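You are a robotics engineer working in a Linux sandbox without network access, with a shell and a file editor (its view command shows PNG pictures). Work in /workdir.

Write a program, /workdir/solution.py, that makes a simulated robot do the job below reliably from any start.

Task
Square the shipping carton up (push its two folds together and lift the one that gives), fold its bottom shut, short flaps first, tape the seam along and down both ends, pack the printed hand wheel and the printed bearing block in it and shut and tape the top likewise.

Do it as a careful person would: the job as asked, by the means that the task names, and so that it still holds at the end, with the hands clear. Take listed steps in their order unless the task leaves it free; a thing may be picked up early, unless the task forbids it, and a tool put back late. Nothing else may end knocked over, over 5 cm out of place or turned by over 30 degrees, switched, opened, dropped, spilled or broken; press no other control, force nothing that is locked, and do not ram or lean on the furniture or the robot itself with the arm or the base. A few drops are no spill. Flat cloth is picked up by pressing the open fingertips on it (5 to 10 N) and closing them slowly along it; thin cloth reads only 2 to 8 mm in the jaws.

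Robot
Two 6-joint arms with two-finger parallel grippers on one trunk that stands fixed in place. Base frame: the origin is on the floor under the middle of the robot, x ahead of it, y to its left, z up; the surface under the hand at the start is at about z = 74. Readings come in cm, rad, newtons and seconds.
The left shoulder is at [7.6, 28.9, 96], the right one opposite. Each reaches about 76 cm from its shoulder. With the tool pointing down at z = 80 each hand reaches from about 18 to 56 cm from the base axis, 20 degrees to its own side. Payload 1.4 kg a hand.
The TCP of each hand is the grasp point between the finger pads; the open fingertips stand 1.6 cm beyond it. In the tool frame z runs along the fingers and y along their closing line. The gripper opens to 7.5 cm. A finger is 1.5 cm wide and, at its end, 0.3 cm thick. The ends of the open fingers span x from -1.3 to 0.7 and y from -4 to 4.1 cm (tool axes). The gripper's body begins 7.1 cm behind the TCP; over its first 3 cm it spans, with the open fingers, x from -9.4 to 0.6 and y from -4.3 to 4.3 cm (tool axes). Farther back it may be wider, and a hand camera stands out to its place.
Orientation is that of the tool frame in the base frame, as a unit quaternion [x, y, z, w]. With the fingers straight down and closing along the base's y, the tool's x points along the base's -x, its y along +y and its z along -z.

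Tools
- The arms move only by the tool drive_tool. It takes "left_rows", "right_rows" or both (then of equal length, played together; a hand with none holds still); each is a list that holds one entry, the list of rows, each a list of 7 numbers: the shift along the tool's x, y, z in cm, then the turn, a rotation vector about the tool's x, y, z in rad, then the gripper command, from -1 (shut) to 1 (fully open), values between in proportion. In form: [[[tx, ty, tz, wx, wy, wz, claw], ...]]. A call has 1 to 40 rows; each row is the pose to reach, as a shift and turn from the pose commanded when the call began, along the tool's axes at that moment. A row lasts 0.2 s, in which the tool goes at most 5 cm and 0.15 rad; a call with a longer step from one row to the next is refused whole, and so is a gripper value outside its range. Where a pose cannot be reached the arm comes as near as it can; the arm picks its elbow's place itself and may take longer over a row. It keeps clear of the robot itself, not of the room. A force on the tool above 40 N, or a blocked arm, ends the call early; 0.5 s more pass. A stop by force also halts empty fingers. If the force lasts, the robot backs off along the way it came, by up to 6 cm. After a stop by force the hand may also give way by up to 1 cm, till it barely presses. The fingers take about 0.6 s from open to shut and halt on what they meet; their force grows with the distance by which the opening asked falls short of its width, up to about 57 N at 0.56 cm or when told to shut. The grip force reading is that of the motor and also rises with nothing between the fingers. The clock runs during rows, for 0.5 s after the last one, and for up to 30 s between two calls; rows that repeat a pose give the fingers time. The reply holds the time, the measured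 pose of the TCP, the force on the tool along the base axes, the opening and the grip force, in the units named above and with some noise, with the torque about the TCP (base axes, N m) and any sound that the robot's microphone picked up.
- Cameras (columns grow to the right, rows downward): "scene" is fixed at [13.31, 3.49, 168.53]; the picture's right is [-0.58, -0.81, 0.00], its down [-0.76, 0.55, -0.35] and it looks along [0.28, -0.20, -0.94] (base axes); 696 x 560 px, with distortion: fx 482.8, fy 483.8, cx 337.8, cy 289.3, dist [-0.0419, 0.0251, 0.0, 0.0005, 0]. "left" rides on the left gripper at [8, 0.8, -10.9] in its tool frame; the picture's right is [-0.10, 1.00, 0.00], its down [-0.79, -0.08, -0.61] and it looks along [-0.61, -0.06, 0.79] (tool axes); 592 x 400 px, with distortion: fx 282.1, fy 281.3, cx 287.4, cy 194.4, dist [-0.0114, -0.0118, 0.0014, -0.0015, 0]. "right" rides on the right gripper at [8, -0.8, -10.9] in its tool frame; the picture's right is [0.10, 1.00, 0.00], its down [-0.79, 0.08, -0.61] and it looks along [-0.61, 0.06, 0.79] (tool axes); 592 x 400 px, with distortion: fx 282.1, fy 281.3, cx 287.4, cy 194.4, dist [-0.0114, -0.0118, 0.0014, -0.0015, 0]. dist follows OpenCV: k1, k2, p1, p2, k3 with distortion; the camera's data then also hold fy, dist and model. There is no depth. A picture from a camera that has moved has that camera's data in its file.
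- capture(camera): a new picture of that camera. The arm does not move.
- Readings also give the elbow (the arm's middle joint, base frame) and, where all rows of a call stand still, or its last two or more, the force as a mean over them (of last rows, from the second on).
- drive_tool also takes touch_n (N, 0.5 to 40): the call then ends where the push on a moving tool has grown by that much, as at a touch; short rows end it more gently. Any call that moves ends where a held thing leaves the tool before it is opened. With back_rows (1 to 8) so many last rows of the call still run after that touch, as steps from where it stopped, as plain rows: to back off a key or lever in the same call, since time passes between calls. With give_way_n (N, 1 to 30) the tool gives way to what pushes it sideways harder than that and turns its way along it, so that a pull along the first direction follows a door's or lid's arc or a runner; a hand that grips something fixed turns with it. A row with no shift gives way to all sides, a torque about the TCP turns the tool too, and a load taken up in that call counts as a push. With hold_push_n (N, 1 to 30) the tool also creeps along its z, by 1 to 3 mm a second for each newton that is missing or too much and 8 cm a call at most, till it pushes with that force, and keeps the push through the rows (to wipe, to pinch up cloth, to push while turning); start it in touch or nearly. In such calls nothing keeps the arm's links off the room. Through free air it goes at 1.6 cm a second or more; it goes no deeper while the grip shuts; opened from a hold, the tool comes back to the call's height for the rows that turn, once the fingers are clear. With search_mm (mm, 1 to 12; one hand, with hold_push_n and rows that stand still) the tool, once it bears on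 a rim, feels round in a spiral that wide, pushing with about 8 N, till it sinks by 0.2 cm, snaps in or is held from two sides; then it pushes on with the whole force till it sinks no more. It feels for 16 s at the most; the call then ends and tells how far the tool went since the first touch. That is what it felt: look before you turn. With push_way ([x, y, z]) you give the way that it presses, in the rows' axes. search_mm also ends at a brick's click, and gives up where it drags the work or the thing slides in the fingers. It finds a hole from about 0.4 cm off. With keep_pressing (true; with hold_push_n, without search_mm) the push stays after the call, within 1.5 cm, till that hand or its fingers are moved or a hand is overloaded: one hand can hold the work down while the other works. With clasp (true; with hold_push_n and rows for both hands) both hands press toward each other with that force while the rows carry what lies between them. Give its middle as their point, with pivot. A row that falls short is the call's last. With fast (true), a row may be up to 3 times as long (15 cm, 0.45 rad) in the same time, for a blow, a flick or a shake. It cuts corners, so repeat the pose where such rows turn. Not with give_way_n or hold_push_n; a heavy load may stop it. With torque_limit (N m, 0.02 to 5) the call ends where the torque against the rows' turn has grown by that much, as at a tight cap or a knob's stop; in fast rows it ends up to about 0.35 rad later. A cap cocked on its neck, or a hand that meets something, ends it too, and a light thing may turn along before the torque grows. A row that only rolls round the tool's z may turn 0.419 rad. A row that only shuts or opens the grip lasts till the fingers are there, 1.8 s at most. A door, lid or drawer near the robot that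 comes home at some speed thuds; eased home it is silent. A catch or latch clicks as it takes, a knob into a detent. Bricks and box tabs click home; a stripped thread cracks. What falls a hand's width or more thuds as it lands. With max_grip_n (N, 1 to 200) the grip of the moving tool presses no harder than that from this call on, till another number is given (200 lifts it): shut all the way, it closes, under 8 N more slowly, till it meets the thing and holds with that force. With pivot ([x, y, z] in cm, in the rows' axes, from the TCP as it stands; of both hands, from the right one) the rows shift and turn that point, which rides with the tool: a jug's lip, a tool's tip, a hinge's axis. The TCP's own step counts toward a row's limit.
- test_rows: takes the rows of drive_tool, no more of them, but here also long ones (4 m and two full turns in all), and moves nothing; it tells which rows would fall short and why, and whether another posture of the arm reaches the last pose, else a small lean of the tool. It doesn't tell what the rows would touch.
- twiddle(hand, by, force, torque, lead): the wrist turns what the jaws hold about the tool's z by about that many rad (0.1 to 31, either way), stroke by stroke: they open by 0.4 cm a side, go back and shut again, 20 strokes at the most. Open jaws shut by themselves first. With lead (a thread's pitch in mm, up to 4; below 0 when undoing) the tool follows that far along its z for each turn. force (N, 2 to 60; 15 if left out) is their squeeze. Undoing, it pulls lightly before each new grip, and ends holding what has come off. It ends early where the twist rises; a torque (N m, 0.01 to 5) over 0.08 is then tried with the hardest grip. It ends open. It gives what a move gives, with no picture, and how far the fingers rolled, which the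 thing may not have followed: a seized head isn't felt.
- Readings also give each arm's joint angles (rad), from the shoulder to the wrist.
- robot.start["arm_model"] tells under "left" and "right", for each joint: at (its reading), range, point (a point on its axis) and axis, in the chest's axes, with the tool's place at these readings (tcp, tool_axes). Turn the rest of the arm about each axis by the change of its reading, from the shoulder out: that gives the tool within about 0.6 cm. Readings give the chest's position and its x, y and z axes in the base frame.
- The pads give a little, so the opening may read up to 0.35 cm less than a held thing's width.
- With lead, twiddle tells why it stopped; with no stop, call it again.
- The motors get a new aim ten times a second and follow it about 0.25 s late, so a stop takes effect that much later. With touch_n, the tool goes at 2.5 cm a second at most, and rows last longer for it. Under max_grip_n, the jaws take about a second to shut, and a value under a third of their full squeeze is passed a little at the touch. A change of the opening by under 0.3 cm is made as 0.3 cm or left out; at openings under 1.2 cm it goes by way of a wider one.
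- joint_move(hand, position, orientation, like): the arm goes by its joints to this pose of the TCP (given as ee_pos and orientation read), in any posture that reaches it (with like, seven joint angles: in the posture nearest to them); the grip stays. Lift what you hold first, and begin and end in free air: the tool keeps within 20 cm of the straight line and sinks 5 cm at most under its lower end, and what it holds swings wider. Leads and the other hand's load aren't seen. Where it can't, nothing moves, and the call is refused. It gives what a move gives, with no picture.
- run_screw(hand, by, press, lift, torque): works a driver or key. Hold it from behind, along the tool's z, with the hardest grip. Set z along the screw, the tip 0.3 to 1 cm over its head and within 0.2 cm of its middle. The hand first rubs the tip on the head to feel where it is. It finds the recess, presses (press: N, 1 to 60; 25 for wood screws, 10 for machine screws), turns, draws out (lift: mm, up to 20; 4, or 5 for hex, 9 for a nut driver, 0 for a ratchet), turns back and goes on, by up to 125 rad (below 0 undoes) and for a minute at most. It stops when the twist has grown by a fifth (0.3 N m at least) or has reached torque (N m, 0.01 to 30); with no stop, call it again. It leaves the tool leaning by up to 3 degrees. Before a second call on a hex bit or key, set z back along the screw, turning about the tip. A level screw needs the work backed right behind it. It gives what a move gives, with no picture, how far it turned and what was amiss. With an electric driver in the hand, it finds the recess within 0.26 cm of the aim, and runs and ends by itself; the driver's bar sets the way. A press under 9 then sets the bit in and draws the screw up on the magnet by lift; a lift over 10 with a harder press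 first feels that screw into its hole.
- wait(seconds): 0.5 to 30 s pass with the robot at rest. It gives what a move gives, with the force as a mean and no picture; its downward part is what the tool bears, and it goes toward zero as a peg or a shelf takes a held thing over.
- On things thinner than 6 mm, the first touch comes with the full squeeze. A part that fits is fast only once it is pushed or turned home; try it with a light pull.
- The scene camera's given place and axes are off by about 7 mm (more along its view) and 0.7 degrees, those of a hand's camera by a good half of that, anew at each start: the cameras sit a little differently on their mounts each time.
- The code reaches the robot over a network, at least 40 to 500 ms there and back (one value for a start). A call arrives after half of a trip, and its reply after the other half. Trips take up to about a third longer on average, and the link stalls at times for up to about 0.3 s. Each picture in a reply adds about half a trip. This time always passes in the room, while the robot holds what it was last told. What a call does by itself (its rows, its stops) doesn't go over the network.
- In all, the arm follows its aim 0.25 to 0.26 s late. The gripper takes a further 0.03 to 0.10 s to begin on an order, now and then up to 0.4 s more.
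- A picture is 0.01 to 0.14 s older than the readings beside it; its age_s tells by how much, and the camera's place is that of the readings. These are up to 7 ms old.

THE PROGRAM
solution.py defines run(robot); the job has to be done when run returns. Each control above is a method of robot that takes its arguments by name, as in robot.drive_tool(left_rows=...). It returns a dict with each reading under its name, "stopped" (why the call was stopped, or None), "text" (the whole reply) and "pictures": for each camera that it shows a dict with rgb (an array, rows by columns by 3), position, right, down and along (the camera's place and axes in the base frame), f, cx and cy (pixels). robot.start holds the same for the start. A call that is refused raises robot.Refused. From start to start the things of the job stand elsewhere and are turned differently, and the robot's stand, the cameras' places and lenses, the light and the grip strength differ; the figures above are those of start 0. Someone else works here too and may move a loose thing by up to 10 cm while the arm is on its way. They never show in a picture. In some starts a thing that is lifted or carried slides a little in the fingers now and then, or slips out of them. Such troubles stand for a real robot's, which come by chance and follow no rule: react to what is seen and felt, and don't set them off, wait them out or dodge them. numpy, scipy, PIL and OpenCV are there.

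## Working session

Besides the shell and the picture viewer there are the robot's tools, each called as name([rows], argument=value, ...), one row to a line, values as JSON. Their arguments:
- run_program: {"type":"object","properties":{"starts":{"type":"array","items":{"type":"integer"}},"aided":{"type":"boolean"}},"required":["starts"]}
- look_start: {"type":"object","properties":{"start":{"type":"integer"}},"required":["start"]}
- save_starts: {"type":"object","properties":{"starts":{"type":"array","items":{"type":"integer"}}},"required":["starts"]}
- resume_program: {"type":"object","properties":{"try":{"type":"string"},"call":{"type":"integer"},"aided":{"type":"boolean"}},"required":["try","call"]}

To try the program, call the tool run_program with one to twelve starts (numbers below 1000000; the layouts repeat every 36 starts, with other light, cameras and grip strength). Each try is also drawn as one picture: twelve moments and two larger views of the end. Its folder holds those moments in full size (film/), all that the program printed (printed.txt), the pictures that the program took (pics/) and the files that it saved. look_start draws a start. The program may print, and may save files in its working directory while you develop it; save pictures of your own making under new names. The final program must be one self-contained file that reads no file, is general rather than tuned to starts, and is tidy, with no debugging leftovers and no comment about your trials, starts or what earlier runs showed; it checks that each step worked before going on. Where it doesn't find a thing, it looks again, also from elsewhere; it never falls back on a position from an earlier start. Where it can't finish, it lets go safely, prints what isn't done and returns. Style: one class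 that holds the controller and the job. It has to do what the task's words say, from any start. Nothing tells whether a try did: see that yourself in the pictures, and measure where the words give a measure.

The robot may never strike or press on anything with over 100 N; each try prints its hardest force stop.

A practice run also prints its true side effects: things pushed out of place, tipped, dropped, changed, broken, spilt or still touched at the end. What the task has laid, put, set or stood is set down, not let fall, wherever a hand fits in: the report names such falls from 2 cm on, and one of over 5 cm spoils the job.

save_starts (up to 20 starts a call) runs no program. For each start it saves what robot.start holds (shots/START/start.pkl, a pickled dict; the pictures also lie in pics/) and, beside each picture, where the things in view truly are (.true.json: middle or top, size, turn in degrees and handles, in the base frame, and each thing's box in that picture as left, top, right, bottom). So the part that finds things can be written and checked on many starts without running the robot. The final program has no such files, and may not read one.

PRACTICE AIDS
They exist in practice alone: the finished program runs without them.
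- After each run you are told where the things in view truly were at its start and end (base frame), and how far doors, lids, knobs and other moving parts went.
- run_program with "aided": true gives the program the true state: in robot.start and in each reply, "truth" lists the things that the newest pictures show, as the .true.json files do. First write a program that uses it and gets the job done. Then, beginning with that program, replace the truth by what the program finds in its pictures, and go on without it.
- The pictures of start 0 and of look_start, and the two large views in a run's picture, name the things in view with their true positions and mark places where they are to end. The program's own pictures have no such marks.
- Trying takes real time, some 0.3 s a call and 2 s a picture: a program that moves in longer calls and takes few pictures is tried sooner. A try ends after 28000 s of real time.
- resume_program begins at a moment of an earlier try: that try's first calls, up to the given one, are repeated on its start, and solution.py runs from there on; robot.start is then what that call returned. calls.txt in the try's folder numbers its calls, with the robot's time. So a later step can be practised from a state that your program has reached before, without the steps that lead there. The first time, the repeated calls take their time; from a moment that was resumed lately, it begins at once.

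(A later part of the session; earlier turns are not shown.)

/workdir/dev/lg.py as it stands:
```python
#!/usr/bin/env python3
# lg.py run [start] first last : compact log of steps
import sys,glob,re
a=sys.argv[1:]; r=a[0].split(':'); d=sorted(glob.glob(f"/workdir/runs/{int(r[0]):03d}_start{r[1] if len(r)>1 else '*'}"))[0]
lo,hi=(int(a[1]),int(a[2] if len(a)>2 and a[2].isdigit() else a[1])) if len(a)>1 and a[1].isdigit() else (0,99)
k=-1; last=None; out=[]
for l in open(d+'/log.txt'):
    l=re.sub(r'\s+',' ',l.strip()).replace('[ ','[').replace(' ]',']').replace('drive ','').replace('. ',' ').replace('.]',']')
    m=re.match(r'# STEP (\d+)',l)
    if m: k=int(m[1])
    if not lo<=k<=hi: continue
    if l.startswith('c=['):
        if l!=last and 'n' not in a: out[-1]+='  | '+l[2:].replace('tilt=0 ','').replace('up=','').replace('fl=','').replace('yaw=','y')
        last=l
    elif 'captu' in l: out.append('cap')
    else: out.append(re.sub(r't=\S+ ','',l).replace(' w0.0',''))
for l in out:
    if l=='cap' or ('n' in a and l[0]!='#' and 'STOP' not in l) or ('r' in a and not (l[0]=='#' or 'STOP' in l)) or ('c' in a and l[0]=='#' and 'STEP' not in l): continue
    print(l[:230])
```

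View /tmp/a.png

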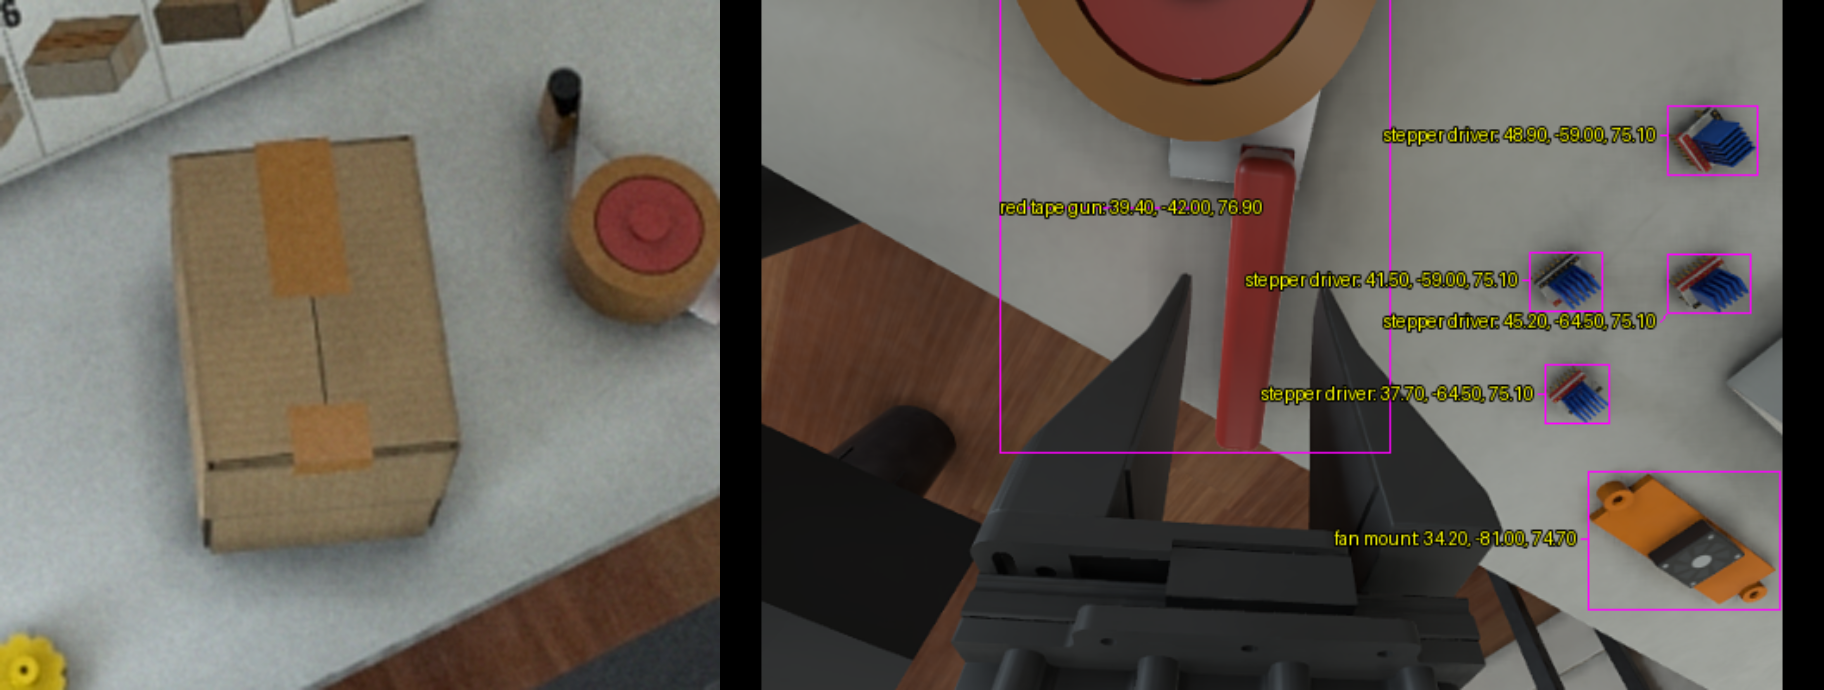

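```bash
cd /workdir; ls -t dev/e*.py | head -8; for f in e21 e20 e19 e18; do echo "== $f"; cut -c1-220 dev/$f.py; done; grep -l -i rip runs/0[23]*/printed.txt
```

```text
dev/env.py
dev/ed.py
dev/edges.py
dev/e21.py
dev/e20.py
dev/e19.py
dev/e18.py
dev/e17.py
== e21
def run(robot):
    b = Base(robot)
    pic=robot.start["pictures"]["scene"]; eye=np.array(pic["position"])
    b.swing({"left":(V(10,-2,0)+V(20,62,104),Ry(-50)@DOWN,1)})
    p=V(42,0,98); v=unit(p-eye)
    out=[]
    for name,claw in (("side",-1),("front",1),("front",-1),("back",0)):
        best=[]
        for a in range(0,360,15):
            z=rot(v,a)@unit(np.cross(v,Z))
            for R in ([frame(z,y=v),frame(z,y=-v)] if name=="side" else [frame(z,x=-v)] if name=="front" else [frame(z,x=v)]):
                pp=p+R@V(0,0,8); best.append((ik("right",pp,R)[1],a,pp,R))
        m,a,pp,R=max(best,key=lambda t:t[0]); print(name,m,pp)
        if m<0.05: continue
        b.swing({"right":(pp,R,claw)},hold=4); pic=b.shot("scene"); out.append((name,claw,pic,b.pose("right")))
    pickle.dump(out,open("hand.pkl","wb"))
== e20
def run(robot):
    b = Base(robot); b.log("start")
    if b.now["right_width"]<1: return
    c=V(44.05,-9.3,91.3); az=-12; e=Rz(az)@V(1,0,0); n=np.cross(e,Z)
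    T=Taper(b,c,az); g=T.g; T.corr[:]=(0.1,.5,0)
    g(-7,1.5,60,(1,-8),(1,1,0))
    for u in (-5,-3,-1): g(u,1.5,60,(1,-8),(1,1,0))
    g(-1,3,65,(0,0)); g(4.5,3,70,(0,0),it=2); g(4.5,1.3,70,(0,-8),(1,1,0))
    for u,l in ((2.7,1.0),(.9,-1.0),(-.9,-1.3),(-2.7,-.7),(-4.5,0)): g(u,1.3,65,(-1,-8),(1,1,0),lat=l,it=2)
    b.shot("scene")
    s=c+5*e; a=az-65
    def pp(z,F):
        off=V(0.6,0,1.6); R=push_R(Rz(a)@V(1,0,0),48); pose=at(s+z*Z,R,.6,off)
        return lean("left",pose,-1.25*F*Z,np.cross(R@off/100,-1.25*F*Z))
    b.swing({"left":pp(5,0)})
    b.path({"left":[pp(.3,0),pp(0,12)]},speed=1,hold=1)
    for u,d in ((-6.3,55),(-8.1,48),(-9.9,42)): g(u,1.6,d,(-1,-7),(1,1,0))
    g(-10.5,2.2,38,(-1,-3),free=(1,1,0),it=2)
    g(-11.5,2.2,36,(-1,0),free=(1,1,0),it=2)
    g(-13.5,1.8,35,(-1,0),it=3)
    g(-13.5,-.7,35,(0,-1),it=3)
    for F in (1,2,3,4): g(-12.0,-.7,35,(F,-1),free=(0,1,1))
    for z in (-1.7,-2.7,-3.7,-4.7): g(-12.0,z,35,(5,-2),free=(0,1,1))
    g(-12.0,-6.5,40,(2,-1),free=(0,1,1))
    for d in (45,50,58,66,74): g(-12.3,-7.5,d,(0,-2),free=(0,1,1))
    for u,z in ((-15,-7),(-15,-3),(-15,0),(-15,2),(-15,4),(-15,6)): g(u,z,60,(0,0))
    b.path({"left":[pp(3,0),(pp(3,0)[0]+V(-6,14,5),None,None)]},speed=1.5); b.shot("scene"); b.shot("left")
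== e19
def run(robot):
    b = Base(robot); b.shot("scene"); b.tell(b.now["truth"])
    c,e,az=seam(b); n=np.cross(e,Z); print(c,az); c=c-.15*Z
    phi=10; grip=V(-6.5,-1.85,-0.5)
    s=c-3*e-.8*n; a=az-30
    def pp(z,F):
        off=V(0.6,0,1.6); R=push_R(Rz(a)@V(1,0,0),42); R=rot(Rz(a)@V(1,0,0),-4)@R; pose=at(s+z*Z,R,1,off)
        return lean("left",pose,-F*Z,np.cross(R@off/100,-F*Z))
    b.swing({"left":pp(7,0)})
    b.path({"left":[pp(4,0),pp(2,8),pp(0,15)]},speed=1,hold=2)
    for k in range(3):
        b.shot("scene"); b.tell(b.now["truth"])
        t=b.truth["red tape gun"]; G1=Rz(t["yaw"]); R1=G1@grip_frame(phi); p=t["centre"]+G1@grip
        b.swing({"right":(p-9*R1[:,2],R1,.4)})
        b.go("right",p,R1,speed=1.5,hold=2); b.go("right", claw=-1, hold=4)
        if b.go("right",p+V(0,0,12),speed=1.5,hold=2) and b.swing({"right":gun_cmd(c+16*e+5*Z+12*n,gun_R(az,60),grip,phi)},speed=2.5): break
    b.path({"right":[gun_cmd(c+15*e+4*Z,gun_R(az,85),grip,phi),gun_cmd(c+15*e-5*Z,gun_R(az,90),grip,phi)]},speed=2,hold=2)
    T=Taper(b,c,az); g=T.g
    g(14,-5.5,90,it=3)
    g(12.1,-5.5,90,(-1.5,0),(0,1,1))
    for z in (-5.5,-4.5,-3.5,-2.5,-1.5,-.7): g(12.1,z,90,(-3,1),(0,1,1))
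    g(12.6,-.7,90,(0,0),(1,1,1),it=2)
    g(12.6,2.5,88,(0,1)); g(10.2,2.5,86,(-1,0),it=3); b.shot("left")
    g(10.2,1.3,85,(-1,-3),(1,1,0))
    for u in (10,9,8,7,6,5,4): g(u,1.3,85,(-1,-6),(1,1,0))
    b.shot("left")
    b.path({"left":[pp(3,0),(pp(3,0)[0]+V(-6,14,5),None,None)]},speed=1.5)
    for u in (3,2,1): g(u,1.3,75,(-1,-6),(1,1,0),lat=1.5)
    for u in (0,-1,-2,-3): g(u,1.3,70,(-1,-6),(1,1,0),lat=2.6)
    b.shot("scene")
    for u in (-4,-5,-6,-7): g(u,1.5,60,(-1,-1.5),(1,1,0),lat=0)
    b.shot("scene"); b.shot("left")
== e18
def run(robot):
    b = Base(robot); b.log("start")
    def view(eye,tgt,roll):
        d=unit(tgt-V(*eye)); r=rot(d,roll)@unit(np.cross(d,Z))
        return (*look_pose("left",V(*eye),tgt,r),1)
    b.swing({"right":gun_cmd(V(56,-26,97),gun_R(-20,60),V(-6.5,-1.85,-0.5),10)},speed=2.5)
    b.swing({"left":view((60,17,96),V(55.2,-10,88),220)})
    b.swing({"left":view((65,11,91),V(55.2,-10,88),220)}); b.shot("left")
    b.swing({"left":view((58,19,100),V(55.2,-10,88),220)})
    b.swing({"left":view((24,16,104),V(36,-8,92),180)});b.shot("left")
    b.swing({"left":view((19,8,95),V(34,-8,88),180)}); b.shot("left")
    b.swing({"left":view((24,16,104),V(36,-8,92),180)})
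    b.swing({"left":view((34,8,112),V(45,-9,92),180)}); b.shot("left")
runs/031_start27/printed.txt
runs/033_start27/printed.txt
runs/034_start27/printed.txt
runs/035_start27/printed.txt
runs/038_start27/printed.txt
runs/039_start27/printed.txt
```

```bash
cd /workdir; cut -c1-170 runs/038_start27/printed.txt | head -24; echo; cut -c1-170 runs/039_start27/printed.txt | head -44
```

```text
[1] shot scene
      truth: C@[46.0, -2.0, 86.4] y168.0 t90 rW=87 bW=93 f_b=53 r_b=89 b_b=53 l_b=89 f_t=-0 r_t=0 red tape gun@[42.8, -42.4, 76.9] y60.0 t0
[44.05 -9.45 91.55] -11.999999999999998
[2]  t=277.9 
    l p=[ 40.92  -7.49 100.01] e=[0.03 0.05 0.02] er=[-0.1 -0.1 -0. ] F=[-4.2  3.7 -2.6] w=7.5 g=0.1
      truth: C@[46.0, -2.0, 86.4] y168.0 t90 rW=87 bW=93 b_b=53 f_b=53 r_b=89 l_b=89 r_t=0 f_t=-0 red tape gun@[42.8, -42.4, 76.9] y60.0 t0
[3]  t=281.5 
    l p=[39.96 -6.59 92.27] e=[ 2.11 -2.42  2.61] er=[-6.8 -5.9 -0.3] F=[-2.2 -0.2 14.7] w=7.48 g=0.1
      truth: C@[46.0, -1.8, 86.4] y168.0 t90 rW=87 bW=93 r_b=90 f_b=86 b_b=90 l_b=90 r_t=0 f_t=1 red tape gun@[42.8, -42.4, 76.9] y60.0 t0
[4] shot scene
      truth: C@[46.0, -1.8, 86.4] y168.0 t90 rW=87 bW=93 lW=87 r_b=90 f_b=86 b_b=90 l_b=90 r_t=0 f_t=1 red tape gun@[42.8, -42.4, 76.9] y60.0 t0
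[5]  t=282.6 
    r p=[ 40.36 -50.33  85.32] e=[-0.01 -0.02  0.06] er=[-0.2 -0.  -0.1] F=[-2.9  2.6 -0.7] w=5.26 g=0.1
      truth: C@[46.0, -1.8, 86.4] y168.0 t90 rW=87 bW=93 lW=87 r_b=90 f_b=86 b_b=90 l_b=90 r_t=0 f_t=1 red tape gun@[42.8, -42.4, 76.9] y60.0 t0
[6]  t=285.0 
    r p=[ 41.12 -48.82  76.43] e=[-0.03  0.13  0.03] er=[-0.2  0.1  0.2] F=[-0.9 -0.3 -0.3] w=5.26 g=0.0
      truth: C@[46.0, -1.8, 86.4] y168.0 t90 rW=87 bW=93 lW=87 r_b=90 f_b=86 b_b=90 l_b=90 r_t=0 f_t=1 red tape gun@[42.8, -42.4, 76.9] y60.0 t0
[7]  t=286.9 
    r p=[ 41.15 -48.87  76.41] e=[-0.    0.08  0.01] er=[-0.3  0.   0.2] F=[-0.1 -0.9  0.3] w=2.18 g=57.7
      truth: C@[46.0, -1.8, 86.4] y168.0 t90 rW=87 bW=93 lW=87 r_b=90 f_b=86 b_b=90 l_b=90 r_t=0 f_t=1 red tape gun@[42.8, -42.5, 76.9] y60.0 t0
[8]  t=289.5 
    r p=[ 40.96 -49.62  87.79] e=[-0.19 -0.67 -0.61] er=[-2.2  1.1  0.3] F=[-0.7 -0.3 -5.6] w=2.18 g=58.1
      truth: C@[46.0, -1.8, 86.4] y168.0 t90 rW=87 bW=93 lW=87 r_b=90 f_b=86 b_b=90 l_b=90 r_t=0 f_t=1 red tape gun@[42.6, -43.2, 87.8] y60.0 t3
[9]  t=296.1 

[0] start t=347.7 
    l p=[ 34.95   6.36 100.86] e=[ 0.06 -0.1  -0.13] er=[-0.1  0.1  0.2] F=[ 1.3 -0.6  0.8] w=7.5 g=0.0
    r p=[ 29.68  -6.29 112.84] e=[-0.1  -0.06 -0.47] er=[-0.6  1.  -0.3] F=[ 1.5  0.1 -0.3] w=2.18 g=57.5 taken
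      truth: C@[46.0, -1.9, 86.4] y168.0 t90 rW=87 bW=93 r_b=90 f_b=90 b_b=90 l_b=90 r_t=0 f_t=1 red tape gun@[34.4, -7.7, 107.4] y-9.0 t90
[1]  t=349.5 
    r p=[ 29.81  -6.33 112.54] e=[0.21 0.4  2.08] er=[ 2.3 -5.7  1.4] F=[-1.4 -0.8  5.7] w=2.18 g=58.7 heard: rip
      truth: C@[46.0, -1.9, 86.4] y168.0 t90 rW=87 bW=93 r_b=90 f_b=90 b_b=90 l_b=90 r_t=0 f_t=1 red tape gun@[34.4, -7.6, 107.3] y-10.0 t90
R [-7.   0.   1.5] 60 (1, -8) read [-6.75  0.42  1.85] d 59.0 true~ [-6.9   0.25  1.26] corr [0.1 0.5 0. ] heard: rip
[2]  t=350.9 
    r p=[ 31.67  -6.34 112.48] e=[0.23 0.46 1.97] er=[ 1.8 -6.   1.4] F=[-1.5  0.3  3.8] w=2.18 g=57.7 heard: rip
      truth: C@[46.0, -1.9, 86.4] y168.0 t90 rW=87 bW=93 r_b=90 f_b=90 b_b=90 l_b=90 r_t=0 f_t=1 red tape gun@[36.3, -7.7, 107.3] y-11.0 t90
R [-5.   0.   1.5] 60 (1, -8) read [-4.82  0.14  1.84] d 59.0 true~ [-4.94  0.02  1.27] corr [-0.08  0.2   0.  ] heard: rip
[3]  t=352.3 
    r p=[ 33.62  -6.71 112.46] e=[0.32 0.37 1.9 ] er=[ 1.6 -5.9  1.1] F=[-1.6  0.   3.6] w=2.18 g=58.0 heard: rip
      truth: C@[46.0, -1.9, 86.4] y168.0 t90 rW=87 bW=93 r_b=90 f_b=90 b_b=90 l_b=90 r_t=0 f_t=1 red tape gun@[38.2, -8.0, 107.3] y-11.0 t90
R [-3.   0.   1.5] 60 (1, -8) read [-2.88  0.14  1.8 ] d 59.0 true~ [-3.06 -0.07  1.27] corr [-0.21  0.11  0.  ] heard: rip
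[4]  t=353.7 
    r p=[ 35.48  -7.05 112.44] e=[0.28 0.31 1.83] er=[ 1.3 -5.9  1.2] F=[-1.2 -0.4  1.9] w=2.18 g=57.6 heard: rip
      truth: C@[46.0, -1.9, 86.4] y168.0 t90 rW=87 bW=93 r_b=90 f_b=90 b_b=90 l_b=90 r_t=0 f_t=1 red tape gun@[40.0, -8.4, 107.3] y-11.0 t90
R [-1.   0.   1.5] 60 (1, -8) read [-0.99  0.12  1.78] d 59.0 true~ [-1.21 -0.02  1.27] corr [-0.29  0.01  0.  ] heard: rip
[5]  t=356.2 
    r p=[ 37.21  -7.21 114.59] e=[-0.52 -0.19 -1.74] er=[-1.4  5.5 -0.9] F=[-1.8 -0.1 -6.4] w=2.18 g=58.1
      truth: C@[46.0, -1.9, 86.4] y168.0 t90 rW=87 bW=93 r_b=90 f_b=90 b_b=90 l_b=90 r_t=0 f_t=1 red tape gun@[41.3, -8.5, 108.8] y-11.0 t90
R [-1.  0.  3.] 65 (0, 0) read [-0.93 -0.18  3.33] d 64.0 true~ [-1.18 -0.26  2.57] corr [-0.3  -0.07  0.  ]
[6]  t=359.2 
    r p=[ 44.18  -8.83 114.78] e=[-0.51 -0.16 -1.45] er=[-0.7  4.9 -1.3] F=[-0.7  0.6 -5.3] w=2.18 g=58.6
      truth: C@[46.0, -1.9, 86.4] y168.0 t90 rW=87 bW=93 r_b=90 f_b=90 b_b=90 l_b=90 r_t=0 f_t=1 red tape gun@[47.8, -10.0, 108.8] y-9.0 t91
R [4.5 0.  3. ] 70 (0, 0) read [ 4.44 -0.1   3.05] d 69.0 true~ [ 4.17 -0.19  2.48] corr [-0.35  0.05 -0.23]
[7]  t=361.4 
    r p=[ 44.    -8.76 113.17] e=[0.19 0.4  1.67] er=[ 1.2 -5.3  1.6] F=[-1.4  0.3  5.2] w=2.18 g=58.2 heard: rip
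      truth: C@[46.0, -1.8, 86.4] y168.0 t90 rW=87 bW=93 r_b=90 f_b=90 b_b=90 l_b=90 r_t=0 f_t=1 red tape gun@[47.7, -9.9, 107.6] y-6.0 t91
R [4.5 0.  1.3] 70 (0, -8) read [ 4.04 -0.25  1.4 ] d 70.0 true~ [ 3.89 -0.3   1.28] corr [-0.3   0.12 -0.27] heard: rip
[8]  t=363.6 
    r p=[ 40.66  -9.25 112.81] e=[1.04 0.26 2.33] er=[ 0.9 -9.6  1.4] F=[2.  0.1 7.7] w=2.18 g=58.0
      truth: C@[46.0, -1.9, 86.4] y168.0 t90 rW=87 bW=93 r_b=90 f_b=90 b_b=90 l_b=90 r_t=0 f_t=0 red tape gun@[45.0, -10.5, 107.5] y-7.0 t91
R [2.7 1.  1.3] 65 (-1, -8) read [2.77 0.82 1.52] d 64.0 true~ [2.78 0.79 1.26] corr [ 0.02  0.29 -0.27]
[9]  t=365.2 
    r p=[ 39.49  -7.17 112.78] e=[1.31 0.18 2.44] er=[  0.7 -10.5   0.6] F=[ 2.2 -1.3  6.3] w=2.18 g=58.2 heard: rip
      truth: C@[46.0, -1.9, 86.4] y168.0 t90 rW=87 bW=93 r_b=90 f_b=90 b_b=90 l_b=90 r_t=0 f_t=1 red tape gun@[43.9, -8.6, 107.5] y-10.0 t90
R [ 0.9 -1.   1.3] 65 (-1, -8) read [ 1.52 -0.73  1.59] d 63.0 true~ [ 1.56 -0.7   1.29] corr [-0.03  0.42 -0.27] heard: rip
[10]  t=366.1 
    r p=[ 39.12  -6.9  112.77] e=[1.33 0.19 2.45] er=[  1.  -10.6   0.5] F=[ 2.2 -1.1  8.3] w=2.18 g=58.3
      truth: C@[46.0, -1.9, 86.4] y168.0 t90 rW=87 bW=93 r_b=90 f_b=90 b_b=90 l_b=90 r_t=0 f_t=1 red tape gun@[43.6, -8.4, 107.5] y-10.0 t90
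R [ 0.9 -1.   1.3] 65 (-1, -8) read [ 1.14 -1.    1.59] d 63.0 true~ [ 1.25 -0.9   1.29] corr [-0.46  0.23 -0.27]
```

```bash
cd /workdir; python3 dev/lg.py 62 | grep -v SEEN | sed 's/  |.*//; s/# ROLL //; s/w2\.[0-9]*//; s/read.*true~/~/' | awk '/^\[[0-9]+\] r/{f=$0; sub(/.*F\[/,"F[",f); next} /~/{print $0, f}' | sed 's/heard.*//' | tail -44
```

```text
[13 0.4 -3.8] 88 [-4.5 0 0] ~ [13.1 -0 -4.1] trim [-0.3 -0.2 0] RIP F[4.3 -1.9 -5.7]  
[13 0.4 -2.1] 88 [-4.5 0 0] ~ [13.1 -0 -2.2] trim [-0.3 -0.1 0] RIP F[3.6 -2.1 -6.1]  
[13 0.4 -0.6] 88 [-4.5 0 0] ~ [13 0.1 -0.6] trim [-0.3 -0.2 0] F[2.7 -1.7 -5.4] 
[13.6 0.4 -0.4] 88 [0 0 0] ~ [13.9 0.5 0.2] trim [-0.3 -0.4 0] F[1.6 1 -2.9] 
[13 0.4 2.8] 86 [0 0 0] ~ [13.4 0 3.1] trim [-0.3 -0.4 -0.1] F[2.7 0.3 -4.2] 
[8 0.4 2.6] 83 [0 0 0] ~ [8.4 0.2 2.7] trim [-0.3 -0.4 -0.1] F[3.7 -0.1 -3.2] 
[8 0.4 1] 83 [0 0 0] ~ [8.8 0.5 1.7] trim [-0.7 -0.6 -0.1] F[2.2 -0.3 0.6] 
[8 0.4 1] 83 [0 0 -3.5] ~ [8 -0.2 1.1] trim [-0.5 -0.4 -0.1] RIP F[1.6 -1.3 2.1]  
[8 0.4 1.1] 82 [0 0 -7] ~ [8 -0.2 1.1] trim [-0.4 -0.3 -0.1] F[3.2 -1 6.6] 
[8.7 0.4 1.1] 83 [0 0 -7] ~ [8 0 1.1] trim [0.2 -0.2 -0.1] F[-2 -0.4 2.3] 
[9.4 0.4 1.1] 83 [0 0 -7] ~ [8.5 0.1 1.1] trim [1 -0.2 -0.1] F[-2.6 0.1 2.7] 
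[10 0.4 1.1] 83 [0 0 -7] ~ [9.3 0.1 1.1] trim [1.7 -0.2 -0.1] RIP F[-3.6 0.6 2.7]  
[10.6 0.4 1.1] 83 [0 0 -7] ~ [10.5 0.1 1.1] trim [2 -0.1 -0.1] F[-2.9 -0.6 5.1] 
[8 0.4 1.1] 82 [0 0 -7] ~ [10.5 0.2 1.1] trim [0.4 -0.3 -0.1] F[0.8 -0.8 3.5] 
[7.1 0.4 1.2] 81 [0 0 -7] ~ [8.5 -0.2 1.1] trim [-0.4 -0.2 -0.1] RIP F[1.6 -0.3 5]  
[6.2 0.4 1.3] 81 [0 0 -7] ~ [6.8 -0.2 1.1] trim [-0.8 -0.2 -0.1] RIP F[2.6 -0.8 4.8]  
[5.3 0.4 1.3] 80 [0 0 -7] ~ [5.5 -0.2 1] trim [-0.8 -0.1 -0.1] RIP F[2.1 -1.1 5.9]  
[4.4 0.4 1.4] 79 [0 0 -7] ~ [4.3 -0.2 1.1] trim [-0.6 0 -0.1] F[2.8 -0.8 4.6] 
[3.5 0.4 1.5] 78 [0 0 -7] ~ [3.7 -0.1 1.1] trim [-0.7 -0.1 -0.1] RIP F[1.8 -1.5 3.8]  
[2.6 0.4 1.5] 77 [0 0 -7] ~ [2.7 -0.2 1.2] trim [-0.7 -0.1 -0.1] F[2 -0.1 4.2] 
[1.7 0.4 1.5] 75 [0 0 -7] ~ [1.7 -0.3 1.1] trim [-0.6 -0.1 -0.1] RIP F[1.4 -0.2 3.1]  
[0.8 0.4 1.7] 72 [0 0 -7] ~ [0.7 -0.3 1.2] trim [-0.4 -0.1 -0.1] F[3 0.7 3.9] 
[-0.1 0.4 1.8] 70 [0 0 -7] ~ [0 -0.3 1.2] trim [-0.4 -0.2 -0.1] F[1.7 -0.6 3.2] 
[-1 0.4 1.9] 68 [0 0 -7] ~ [-1 -0.5 1.2] trim [-0.4 -0.1 -0.1] F[-0.1 -0.6 1.7] 
[-1.9 0.4 2] 65 [0 0 -7] ~ [-1.7 -0.5 1.3] trim [-0.5 0 -0.1] F[1.5 -0.4 5.3] 
[-2.8 0.4 2.1] 63 [0 0 -7] ~ [-2.7 -0.4 1.3] trim [-0.5 0.1 -0.1] F[1.6 -0.3 4] 
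[-3.7 0.4 2.3] 60 [0 0 -7] ~ [-3.5 -0.4 1.3] trim [-0.4 0.2 -0.1] F[0.8 -0.7 3.3] 
[-4.6 0.4 2.3] 57 [0 0 -7] ~ [-4.3 -0.4 1.2] trim [-0.5 0.2 -0.1] F[0.7 0.7 4.7] 
[-5.5 0.4 2.4] 55 [0 0 -7] ~ [-5.4 -0.5 1.2] trim [-0.4 0.2 -0.1] F[0.8 -0.3 5.2] 
[-6.4 0.4 2.4] 52 [0 0 -7] ~ [-6.1 -0.4 1.2] trim [-0.3 0.3 -0.1] F[1.8 0.9 4] 
[-7.3 0.4 2.4] 49 [0 0 -7] ~ [-6.8 -0.5 1.2] trim [-0.5 0.5 -0.1] F[2.2 -0.1 4] 
[-8.2 0.4 2.3] 46 [0 0 -7] ~ [-7.5 -0.5 1.1] trim [-0.7 0.7 -0.1] F[2 0.8 3.3] 
[-9.1 0.4 2.2] 43 [0 0 -7] ~ [-8.7 -0.2 1.1] trim [-0.6 0.7 -0.1] F[0.8 0.2 3.9] 
[-8.5 0.4 1.2] 42 [0 0 -3] ~ [-8.4 0.8 1] trim [-0.4 0.1 -0.1] RIP SNAP F[-1.3 1.1 1.5]  
[-9.2 0.4 1.5] 40 [0 0 0] ~ [-9.3 0.5 1.2] trim [-0 -0.2 -0.1] F[1.5 0.4 -4] 
[-11.2 0.4 1.7] 36 [-1 0 0] ~ [-11.1 0.4 1.1] trim [1 -0.8 -0.1] F[-2.2 1.4 -3.5] 
[-13.5 0.4 1.2] 35 [-1 0 0] ~ [-12.9 0.1 0.6] trim [1 -0.8 0.3] F[0.2 0.6 -5] 
[-13.5 0.4 -2] 35 [0 0 -1] ~ [-12.7 0.3 -1.3] trim [0.3 -2.1 -2.6] RIP F[-4.3 1.5 6.6] 
[-11.7 0.4 -2] 35 [2.5 0 0] ~ [-12.7 0.5 -1.5] trim [0.3 -2.3 -3] F[-5.8 3.1 3.3] 
[-11.2 0.4 -2] 35 [4 0 -1.5] ~ [-12.7 0.5 -1.6] trim [0.3 -2 -3] F[-5.4 3.7 3.3] 
[-11.2 0.4 -3.1] 36 [4 0 -1.5] ~ [-12.5 0.4 -1.5] trim [0.3 -1.9 -3] F[-6.2 0.8 6.1] 
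[-11.2 0.4 -4.3] 38 [4 0 -1.5] ~ [-12.9 -2.4 -6.7] trim [0.3 0.2 -1.6] F[-1.5 0.4 -3.4] 
[-11.2 0.4 -5.6] 39 [4 0 -1.5] ~ [-12.8 -0.9 -7.5] trim [0.3 1.4 -0.5] F[-2.8 -1.7 -3.8] 
[-13.7 0.4 -5.8] 50 [0 0 0] ~ [-17.1 2.5 -6.3] trim [0.3 1.4 -0.5] F[0 1.3 -3.9] 
```

```bash
cd /workdir; grep -E "^R |F=.*heard|truth" runs/039_start27/printed.txt | awk '/truth/{c=$2" "$3; next} /^R /{print $0, c}' | sed 's/read .*d /d/; s/corr \[[^]]*\]//' | tail -28; python3 - <<'E'
import cv2,numpy as np,glob
f=sorted(glob.glob('/workdir/runs/06[012]_start27/pics/*right.png')); print(f)
E
```

```text
R [-3.   0.   1.5] 60 (1, -8) d59.0 true~ [-3.06 -0.07  1.27]  heard: rip C@[46.0, -1.9,
R [-1.   0.   1.5] 60 (1, -8) d59.0 true~ [-1.21 -0.02  1.27]  heard: rip C@[46.0, -1.9,
R [-1.  0.  3.] 65 (0, 0) d64.0 true~ [-1.18 -0.26  2.57]  C@[46.0, -1.9,
R [4.5 0.  3. ] 70 (0, 0) d69.0 true~ [ 4.17 -0.19  2.48]  C@[46.0, -1.9,
R [4.5 0.  1.3] 70 (0, -8) d70.0 true~ [ 3.89 -0.3   1.28]  heard: rip C@[46.0, -1.8,
R [2.7 1.  1.3] 65 (-1, -8) d64.0 true~ [2.78 0.79 1.26]  C@[46.0, -1.9,
R [ 0.9 -1.   1.3] 65 (-1, -8) d63.0 true~ [ 1.56 -0.7   1.29]  heard: rip C@[46.0, -1.9,
R [ 0.9 -1.   1.3] 65 (-1, -8) d63.0 true~ [ 1.25 -0.9   1.29]  C@[46.0, -1.9,
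R [-0.9 -1.3  1.3] 65 (-1, -8) d63.0 true~ [-0.8  -1.32  1.29]  heard: rip C@[46.0, -1.9,
R [-2.7 -0.7  1.3] 65 (-1, -8) d63.0 true~ [-2.65 -0.76  1.29]  heard: rip C@[46.0, -1.9,
R [-4.5  0.   1.3] 65 (-1, -8) d63.0 true~ [-4.53  0.02  1.29]  heard: rip C@[46.0, -1.9,
R [-6.3  0.   1.6] 55 (-1, -7) d58.0 true~ [-8.12  4.67 -1.54]  C@[48.2, -5.9,
R [-8.1  0.   1.6] 48 (-1, -7) d49.0 true~ [-7.94  4.16 -2.07]  C@[48.3, -5.7,
R [-9.9  0.   1.6] 42 (-1, -7) d42.0 true~ [-9.3   3.64 -2.93]  C@[48.4, -5.6,
R [-10.5   0.    2.2] 38 (-1, -3) d33.0 true~ [-10.16  -0.45   0.89]  C@[48.6, -5.3,
R [-10.5   0.    2.2] 38 (-1, -3) d33.0 true~ [-11.01   1.27   1.13]  C@[48.6, -5.3,
R [-11.5   0.    2.2] 36 (-1, 0) d28.0 true~ [-11.46   1.47   3.14]  C@[48.6, -5.3,
R [-11.5   0.    2.2] 36 (-1, 0) d28.0 true~ [-11.92   2.15   2.94]  C@[48.6, -5.3,
R [-13.5   0.    1.8] 35 (-1, 0) d27.0 true~ [-14.13   2.86   2.04]  C@[48.6, -5.3,
R [-13.5   0.    1.8] 35 (-1, 0) d27.0 true~ [-14.07   2.68   1.34]  C@[48.6, -5.4,
R [-13.5   0.    1.8] 35 (-1, 0) d27.0 true~ [-14.05   2.78   0.84]  C@[48.6, -5.4,
R [-13.5   0.   -0.7] 35 (0, -1) d27.0 true~ [-13.42   3.24  -1.81]  C@[48.6, -5.4,
R [-13.5   0.   -0.7] 35 (0, -1) d27.0 true~ [-14.     2.88  -1.81]  C@[48.6, -5.4,
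R [-12.    0.   -0.7] 35 (1, -1) d26.0 true~ [-12.37   3.29  -1.08]  C@[48.6, -5.4,
R [-12.    0.   -0.7] 35 (2, -1) d25.0 true~ [-11.77   3.36  -1.27]  C@[48.6, -5.4,
R [-12.    0.   -0.7] 35 (3, -1) d24.0 true~ [-11.28   3.18  -1.21]  C@[48.6, -5.4,
R [-12.    0.   -0.7] 35 (4, -1) d23.0 true~ [-10.72   3.26  -1.21]  C@[48.6, -5.4,
R [-12.    0.   -1.7] 35 (5, -2) d23.0 true~ [-10.37   3.34  -2.5 ]  C@[48.5, -5.4,
['/workdir/runs/060_start27/pics/138_right.png', '/workdir/runs/060_start27/pics/148_right.png', '/workdir/runs/061_start27/pics/150_right.png', '/workdir/runs/062_start27/pics/151_right.png']
```

```bash
cd /workdir; grep -hE "^R |^G |rip|snap" runs/035_start27/printed.txt | grep -v " p=" | sed 's/corr \[[^]]*\]//' | cut -c1-140 | tail -22; grep -hE "^R " runs/040_start27/printed.txt | tail -3;  python3 - <<'E'
import cv2,numpy as np,glob
f=sorted(glob.glob('/workdir/runs/06[012]_start27/pics/*right.png'))
ims=[cv2.imread(x) for x in f[:2]]
g=sorted(glob.glob('/workdir/runs/038_start27/pics/*left.png')+glob.glob('/workdir/runs/034_start27/pics/*left.png')); print(g)
ims+=[cv2.imread(x) for x in g[:2]]
cv2.imwrite('/tmp/a.png',np.clip(np.vstack([np.hstack(ims[:2]),np.hstack(ims[2:4])])*1.4,0,255).astype('u1'))
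E
```

```text
['/workdir/runs/034_start27/pics/155_left.png', '/workdir/runs/034_start27/pics/173_left.png', '/workdir/runs/038_start27/pics/151_left.png', '/workdir/runs/038_start27/pics/160_left.png', '/workdir/runs/038_start27/pics/176_left.png']grep: runs/040_start27/printed.txt: No such file or directory
```

View /tmp/a.png

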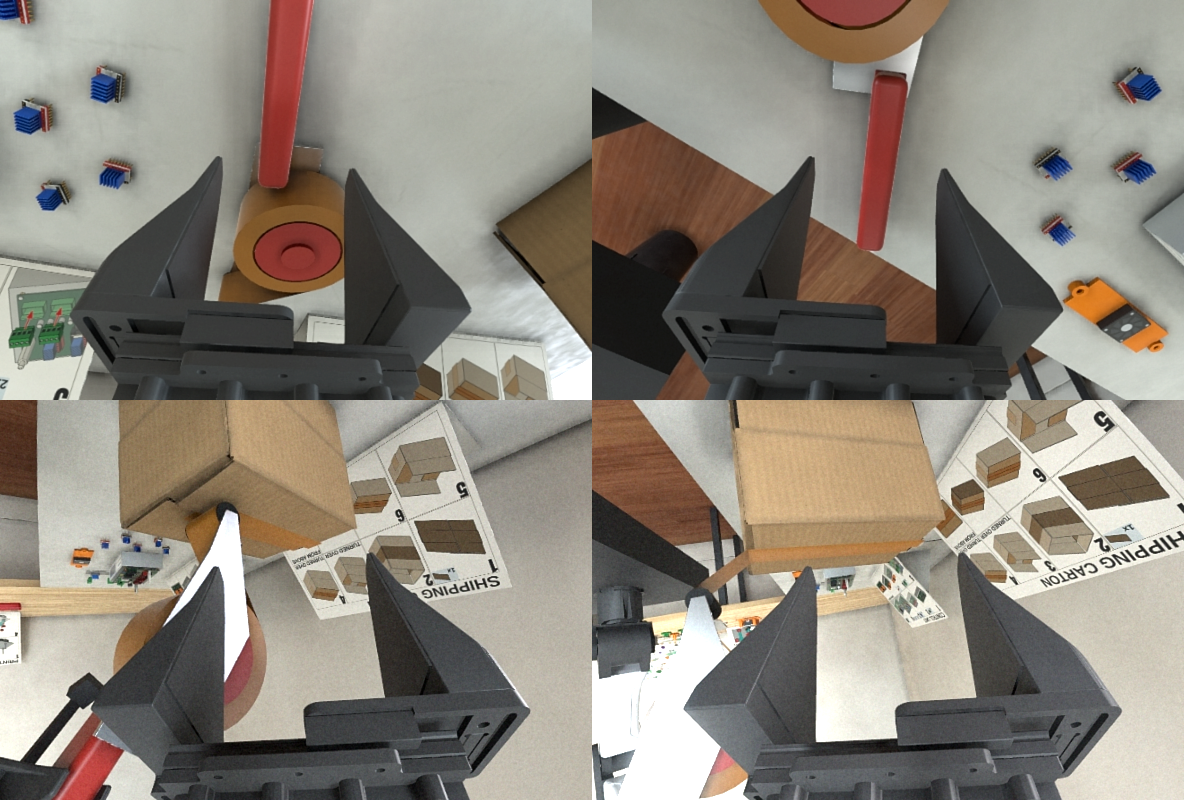

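```bash
cd /workdir; python3 dev/lg.py 62 c | tail -22 | cut -c1-150; grep -c . runs/035_start27/printed.txt; grep -E "rip|snap" runs/03[1-5]_start27/printed.txt | cut -c1-170 | tail -22
```

```text
[171] r6 [15.2 -1 108.7] F[0.5 -0.4 -3.4] w2.18
[172] r3 [16 -1.6 108.7] F[-2.2 1.4 -3.5] w2.18
[173] r5 [13.7 -0.9 107.7] F[1.3 -1.5 -4.9] w2.18
[174] r2 [13.7 -0.9 107.9] F[0.2 0.6 -5] w2.18
[175] r6 [13.9 -1.1 105.7] F[-4 -0.7 1.8] w2.18 heard: rip  | [39.7 -10.7 86.4] -t y-21 sh=89 93 90 94 90|-1 4 0 -
[176] r3 [13.5 -1.1 105.3] F[-2.3 0.5 3.8] w2.18  | [39.8 -10.6 86.4] -t y-21 sh=89 93 90 94 90|-1 4 0 -
[177] r3 [12.9 -1.2 104.6] F[-4.3 1.5 6.6] w2.18
[178] r5 [14.4 -2.5 104] F[-5.8 3.1 3.3] w2.18  | [41.4 -12.2 86.4] -t y-21 sh=89 93 90 94 90|-1 -0 0 -
[179] r3 [15.3 -3.2 103.5] F[-5.4 3.7 3.3] w2.18  | [42.5 -13.2 86.4] -t y-20 sh=89 93 90 94 90|-1 -1 0 -
[180] r3 [15.8 -3 103.1] F[-6.2 0.8 6.1] w2.18  | [43.1 -13.1 86.4] -t y-20 sh=89 93 90 94 91|-1 1 0 -
[181] r3 [16.5 -3.9 99.7] F[-1.5 0.4 -3.4] w2.18
[182] r4 [17.6 -2.2 99.5] F[-2.8 -1.7 -3.8] w2.18
[183] r8 [17.9 -0.3 104.1] F[0 1.3 -3.9] w2.18
[184] r13 [19.9 -2.4 120.2] F[-1.7 -1.1 -8.4] w2.18 heard: snap
[185] l5 [44.2 -12 98.1] F[-4.4 1.9 -1.8] w1.51  | [43.1 -13.1 86.4] -t y-20 sh=89 93 90 94 90|-1 1 0 -
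[186] l20 [30.2 48.1 97.1] F[0.2 0.8 0] w1.51  | [43.1 -13.1 86.4] -t y-20 sh=89 93 90 94 90|- - 0 -
[187] r40 [45.8 -55.6 101.8] F[0 -0.3 -3.4] w2.18
[188] r24 [36 -46.7 83.7] F[-1.6 1.8 -3.6] w2.18  | [43.1 -13.1 86.4] -t y-20 sh=89 93 - 94 90|-1 - - -
[189] r10 [35 -46.9 76.3] F[-2.8 0 5] w2.18  | [43.2 -13.1 86.4] -t y-20 sh=89 93 - - 90|-1 - 0 -
[190] r5 [35.3 -46.8 76.5] F[-0.3 0.5 0.1] w3.78
[191] r4 [34.9 -47.1 84.2] F[-0.4 0.6 -2.1] w3.78  | [43.1 -13.1 86.4] -t y-20 sh=89 93 - 94 90|-1 - - -
cap  | [43.2 -13.1 86.4] -t y-20 sh=89 93 - 94 90|-1 - - -
88
runs/031_start27/printed.txt:    r p=[ 59.07 -12.1  109.36] e=[ 2.34 -0.67 -0.39] er=[-3.7 -9.4 -3.2] F=[-0.9 -0.5 -6.1] w=2.18 g=57.7 heard: rip
runs/031_start27/printed.txt:    r p=[ 59.06 -12.07 112.56] e=[ 2.42 -0.68 -0.43] er=[-3.7 -9.  -3.6] F=[-0.3 -0.9 -5. ] w=2.18 g=58.3 heard: rip
runs/033_start27/printed.txt:    r p=[ 59.   -12.02 107.14] e=[ 2.26 -0.59 -0.45] er=[-3.5 -8.8 -3. ] F=[-2.2 -0.3 -7.6] w=2.18 g=57.9 heard: rip
runs/033_start27/printed.txt:    r p=[ 57.07 -11.56 112.95] e=[ 0.5  -0.22 -0.6 ] er=[-1.6 -0.2 -1.9] F=[-5.9  1.4 -6.1] w=2.18 g=58.1 heard: rip, rip
runs/033_start27/printed.txt:    r p=[ 51.88 -10.75 113.37] e=[-0.23  0.08  0.53] er=[ 0.8 -0.4  0.6] F=[2.8 0.3 5.5] w=2.18 g=57.8 heard: snap, rip
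runs/033_start27/printed.txt:    r p=[ 45.69  -9.47 113.68] e=[ 1.29 -0.05  1.67] er=[ 0.6 -7.6 -0.3] F=[ 5.2 -1.6  7.2] w=2.18 g=57.6 heard: rip
runs/033_start27/printed.txt:    r p=[ 36.1   -7.29 113.13] e=[1.85 0.28 3.11] er=[  2.  -13.2   0.7] F=[ 2.1 -0.7  9.3] w=2.18 g=58.1 heard: rip, rip
runs/033_start27/printed.txt:    r p=[ 26.28  -5.17 110.92] e=[1.9  0.75 4.63] er=[  4.9 -15.    0.3] F=[2.3 0.2 7.2] w=2.18 g=58.4 heard: rip, rip
runs/034_start27/printed.txt:    r p=[ 22.78  -4.03 110.29] e=[0.94 0.35 3.12] er=[ 3.7 -8.8 -0.2] F=[2.4 0.9 4.4] w=2.18 g=57.8 heard: rip
runs/034_start27/printed.txt:    r p=[ 20.5   -3.51 110.01] e=[0.46 0.08 1.92] er=[ 1.9 -5.2 -0.1] F=[2.8 0.6 2.7] w=2.18 g=58.0 heard: rip
runs/034_start27/printed.txt:    r p=[ 19.63  -3.61 106.65] e=[-0.03  0.04  1.3 ] er=[ 1.2 -4.   0.6] F=[-0.5  1.   3.1] w=2.18 g=58.0 heard: rip
runs/034_start27/printed.txt:    r p=[ 20.24  -3.73 105.26] e=[ 0.58 -0.09  2.92] er=[ 2.5 -7.9 -0.9] F=[-2.7 -1.5  6.5] w=2.18 g=58.2 heard: rip
runs/034_start27/printed.txt:    r p=[ 23.55  -4.44 107.67] e=[ 0.82 -0.31  2.38] er=[ 1.7 -8.2 -1.9] F=[ 0.7 -0.7  2.6] w=2.18 g=58.3 heard: rip
runs/034_start27/printed.txt:    r p=[ 22.32  -3.73 110.51] e=[ 1.41 -0.55  2.18] er=[ 1.1 -9.1 -3.8] F=[-0.2 -5.1  4.7] w=2.18 g=58.1 heard: rip, rip
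runs/035_start27/printed.txt:    r p=[ 21.93  -3.84 109.91] e=[0.7  0.19 2.26] er=[ 2.6 -6.5  0. ] F=[ 2.3 -0.3  3.5] w=2.18 g=58.0 heard: rip, rip
runs/035_start27/printed.txt:    r p=[ 18.08  -3.11 104.72] e=[-1.08  0.28 -2.56] er=[-2.3  6.6  2.5] F=[-3.2 -1.3 -0.9] w=2.18 g=58.0 heard: rip
runs/035_start27/printed.txt:    r p=[ 18.1   -3.02 102.66] e=[-1.26  0.52 -2.07] er=[-1.6  6.5  3.3] F=[-2.2 -0.1 -4.8] w=2.18 g=58.3 heard: rip
runs/035_start27/printed.txt:    r p=[ 20.9   -4.21 116.94] e=[-0.52 -0.22 -2.21] er=[-3.3  4.4  0. ] F=[ 1.  -1.8 -5.9] w=2.18 g=58.1 heard: snap
```

```bash
cd /workdir; sed -n '/^def run/,$p' runs/035_start27/solution.py | cut -c1-200; grep -v truth runs/035_start27/printed.txt | grep -v "^\[" | grep -v " l p" | cut -c1-150 | sed 's/e=\[.*F=/F=/; s/w=.*g=[0-9.]*//; s/corr.*//' | paste - - | tail -16
```

```text
def run(robot):
    b = Base(robot); b.log("start")
    if b.now["right_width"]<1: return
    c=V(44.05,-9.15,91.4); az=-12; e=Rz(az)@V(1,0,0); n=np.cross(e,Z)
    phi=10; grip=V(-6.5,-1.85,-0.5)
    B=np.column_stack([e,n,Z]); corr=np.zeros(3)
    def meas():
        r=B.T@(roller_of(b.pose("right"),grip,phi)-c); G=b.pose("right")[1]@grip_frame(phi).T
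        return r, np.degrees(np.arctan2(-G[2,0],G[:,0]@e))
    def g(u,z,d,F=(0,0),free=(1,1,1),it=1,**kw):
        for k in range(it):
            t=V(u,0,z)
            if not b.path({"right":[gun_cmd(c+B@(t+corr),gun_R(az,d),grip,phi,F[0]*e+F[1]*Z)]},**{"hold":1,"speed":.7,**kw}): raise SystemError
            r,dd=meas(); print("   roller",r,"delta",dd.round(),"corr",corr)
            err=(t-r)*V(*free); corr[:]=np.clip(corr+.7*err,-4,4)
            if np.abs(err).max()<.3: break
    s=c+5*e-5*n; a=az-60
    b.swing({"left":press_pose("left",s+5*Z,a,45,0,-.6)})
    b.path({"left":[press_pose("left",s+.3*Z,a,45,0,-.6),press_pose("left",s,a,45,12,-.6)]},speed=1,hold=1)
    g(-9.5,1.8,42,(-1,-6),free=(1,1,0),it=2)
    g(-10.5,2.2,38,(-1,-3),free=(1,1,0),it=2)
    g(-11.5,2.2,36,(-1,0),free=(1,1,0),it=2)
    g(-13.5,1.8,35,(-1,0),it=3); b.shot("scene")
    g(-13.5,-1.2,35,(0,-1),it=3); b.shot("scene")
    g(-12.0,-1.4,35,(3,-1),free=(0,1,1),it=2); b.shot("scene")
    g(-12.0,-3.5,35,(4,-2),free=(0,1,1),it=1)
    g(-12.0,-6,35,(4,-2),free=(0,1,1),it=2); b.shot("scene")
    g(-12.0,-6,45,(3,-2),free=(0,1,1))
    g(-12.0,-6,55,(2,-2),free=(0,1,1))
    g(-12.0,-7,62,(1,-3),free=(0,1,1))
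    g(-16.0,-6,60,(0,0)); b.shot("scene")
    g(-16.0,6,60,(0,0),speed=2)
    b.path({"left":[press_pose("left",s+3*Z,a,45,0,-.6),press_pose("left",s+8*Z-16*n-10*e,a,45,0,1)]},speed=1.5); b.shot("scene"); b.shot("left")
   roller [-9.52 -0.38  2.54] delta 41.0 	    r p=[ 19.53  -3.84 109.48] F=[ 1.6 -0.9 -1.2] 
   roller [-10.74  -0.22   2.88] delta 38.0 	    r p=[ 17.97  -3.65 108.87] F=[ 2.3  1.2 -4.5] 
   roller [-11.99  -0.12   2.58] delta 37.0 	    r p=[ 18.16  -3.74 108.92] F=[-1.5  0.7 -4.1] 
   roller [-11.81  -0.25   2.61] delta 37.0 	    r p=[ 16.22  -3.63 107.98] F=[ 0.9 -1.  -0.6] 
   roller [-13.56   0.3    1.83] delta 36.0 	    r p=[ 16.32  -3.46 107.81] F=[-0.4 -1.1 -2.5] 
   roller [-13.46   0.24   1.7 ] delta 36.0 	    r p=[ 16.44  -3.54 104.29] F=[ 0.9 -0.5 -3.9] 
   roller [-13.4    0.78  -1.88] delta 36.0 	    r p=[ 16.49  -2.99 104.77] F=[ 0.4 -1.8 -5.9] 
   roller [-13.43   0.24  -1.38] delta 36.0 	    r p=[ 18.08  -3.11 104.72] F=[-3.2 -1.3 -0.9]  heard: rip
   roller [-11.97   0.06  -1.54] delta 37.0 	    r p=[ 18.1   -3.02 102.66] F=[-2.2 -0.1 -4.8]  heard: rip
   roller [-12.01   0.12  -3.63] delta 37.0 	    r p=[ 18.18  -3.05 100.2 ] F=[-4.4 -0.1 -0.2] 
   roller [-11.97   0.05  -6.14] delta 37.0 	    r p=[ 20.96  -3.74 102.73] F=[-1.5 -2.7 -7. ] 
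   roller [-11.64   0.45  -5.71] delta 46.0 	    r p=[ 23.53  -3.72 105.  ] F=[-7.  -0.1 -2.2] 
   roller [-12.42  -0.95  -5.37] delta 56.0 	    r p=[ 24.94  -4.45 104.8 ] F=[-9.5 -0.7  0.7] 
   roller [-13.45  -0.9   -6.55] delta 64.0 	    r p=[ 21.54  -4.54 105.4 ] F=[ 1.4  1.  -2.5] 
   roller [-15.26   0.24  -5.43] delta 60.0 	    r p=[ 20.9   -4.21 116.94] F=[ 1.  -1.8 -5.9]  heard: snap
   roller [-15.9    0.06   6.14] delta 59.0 	
```

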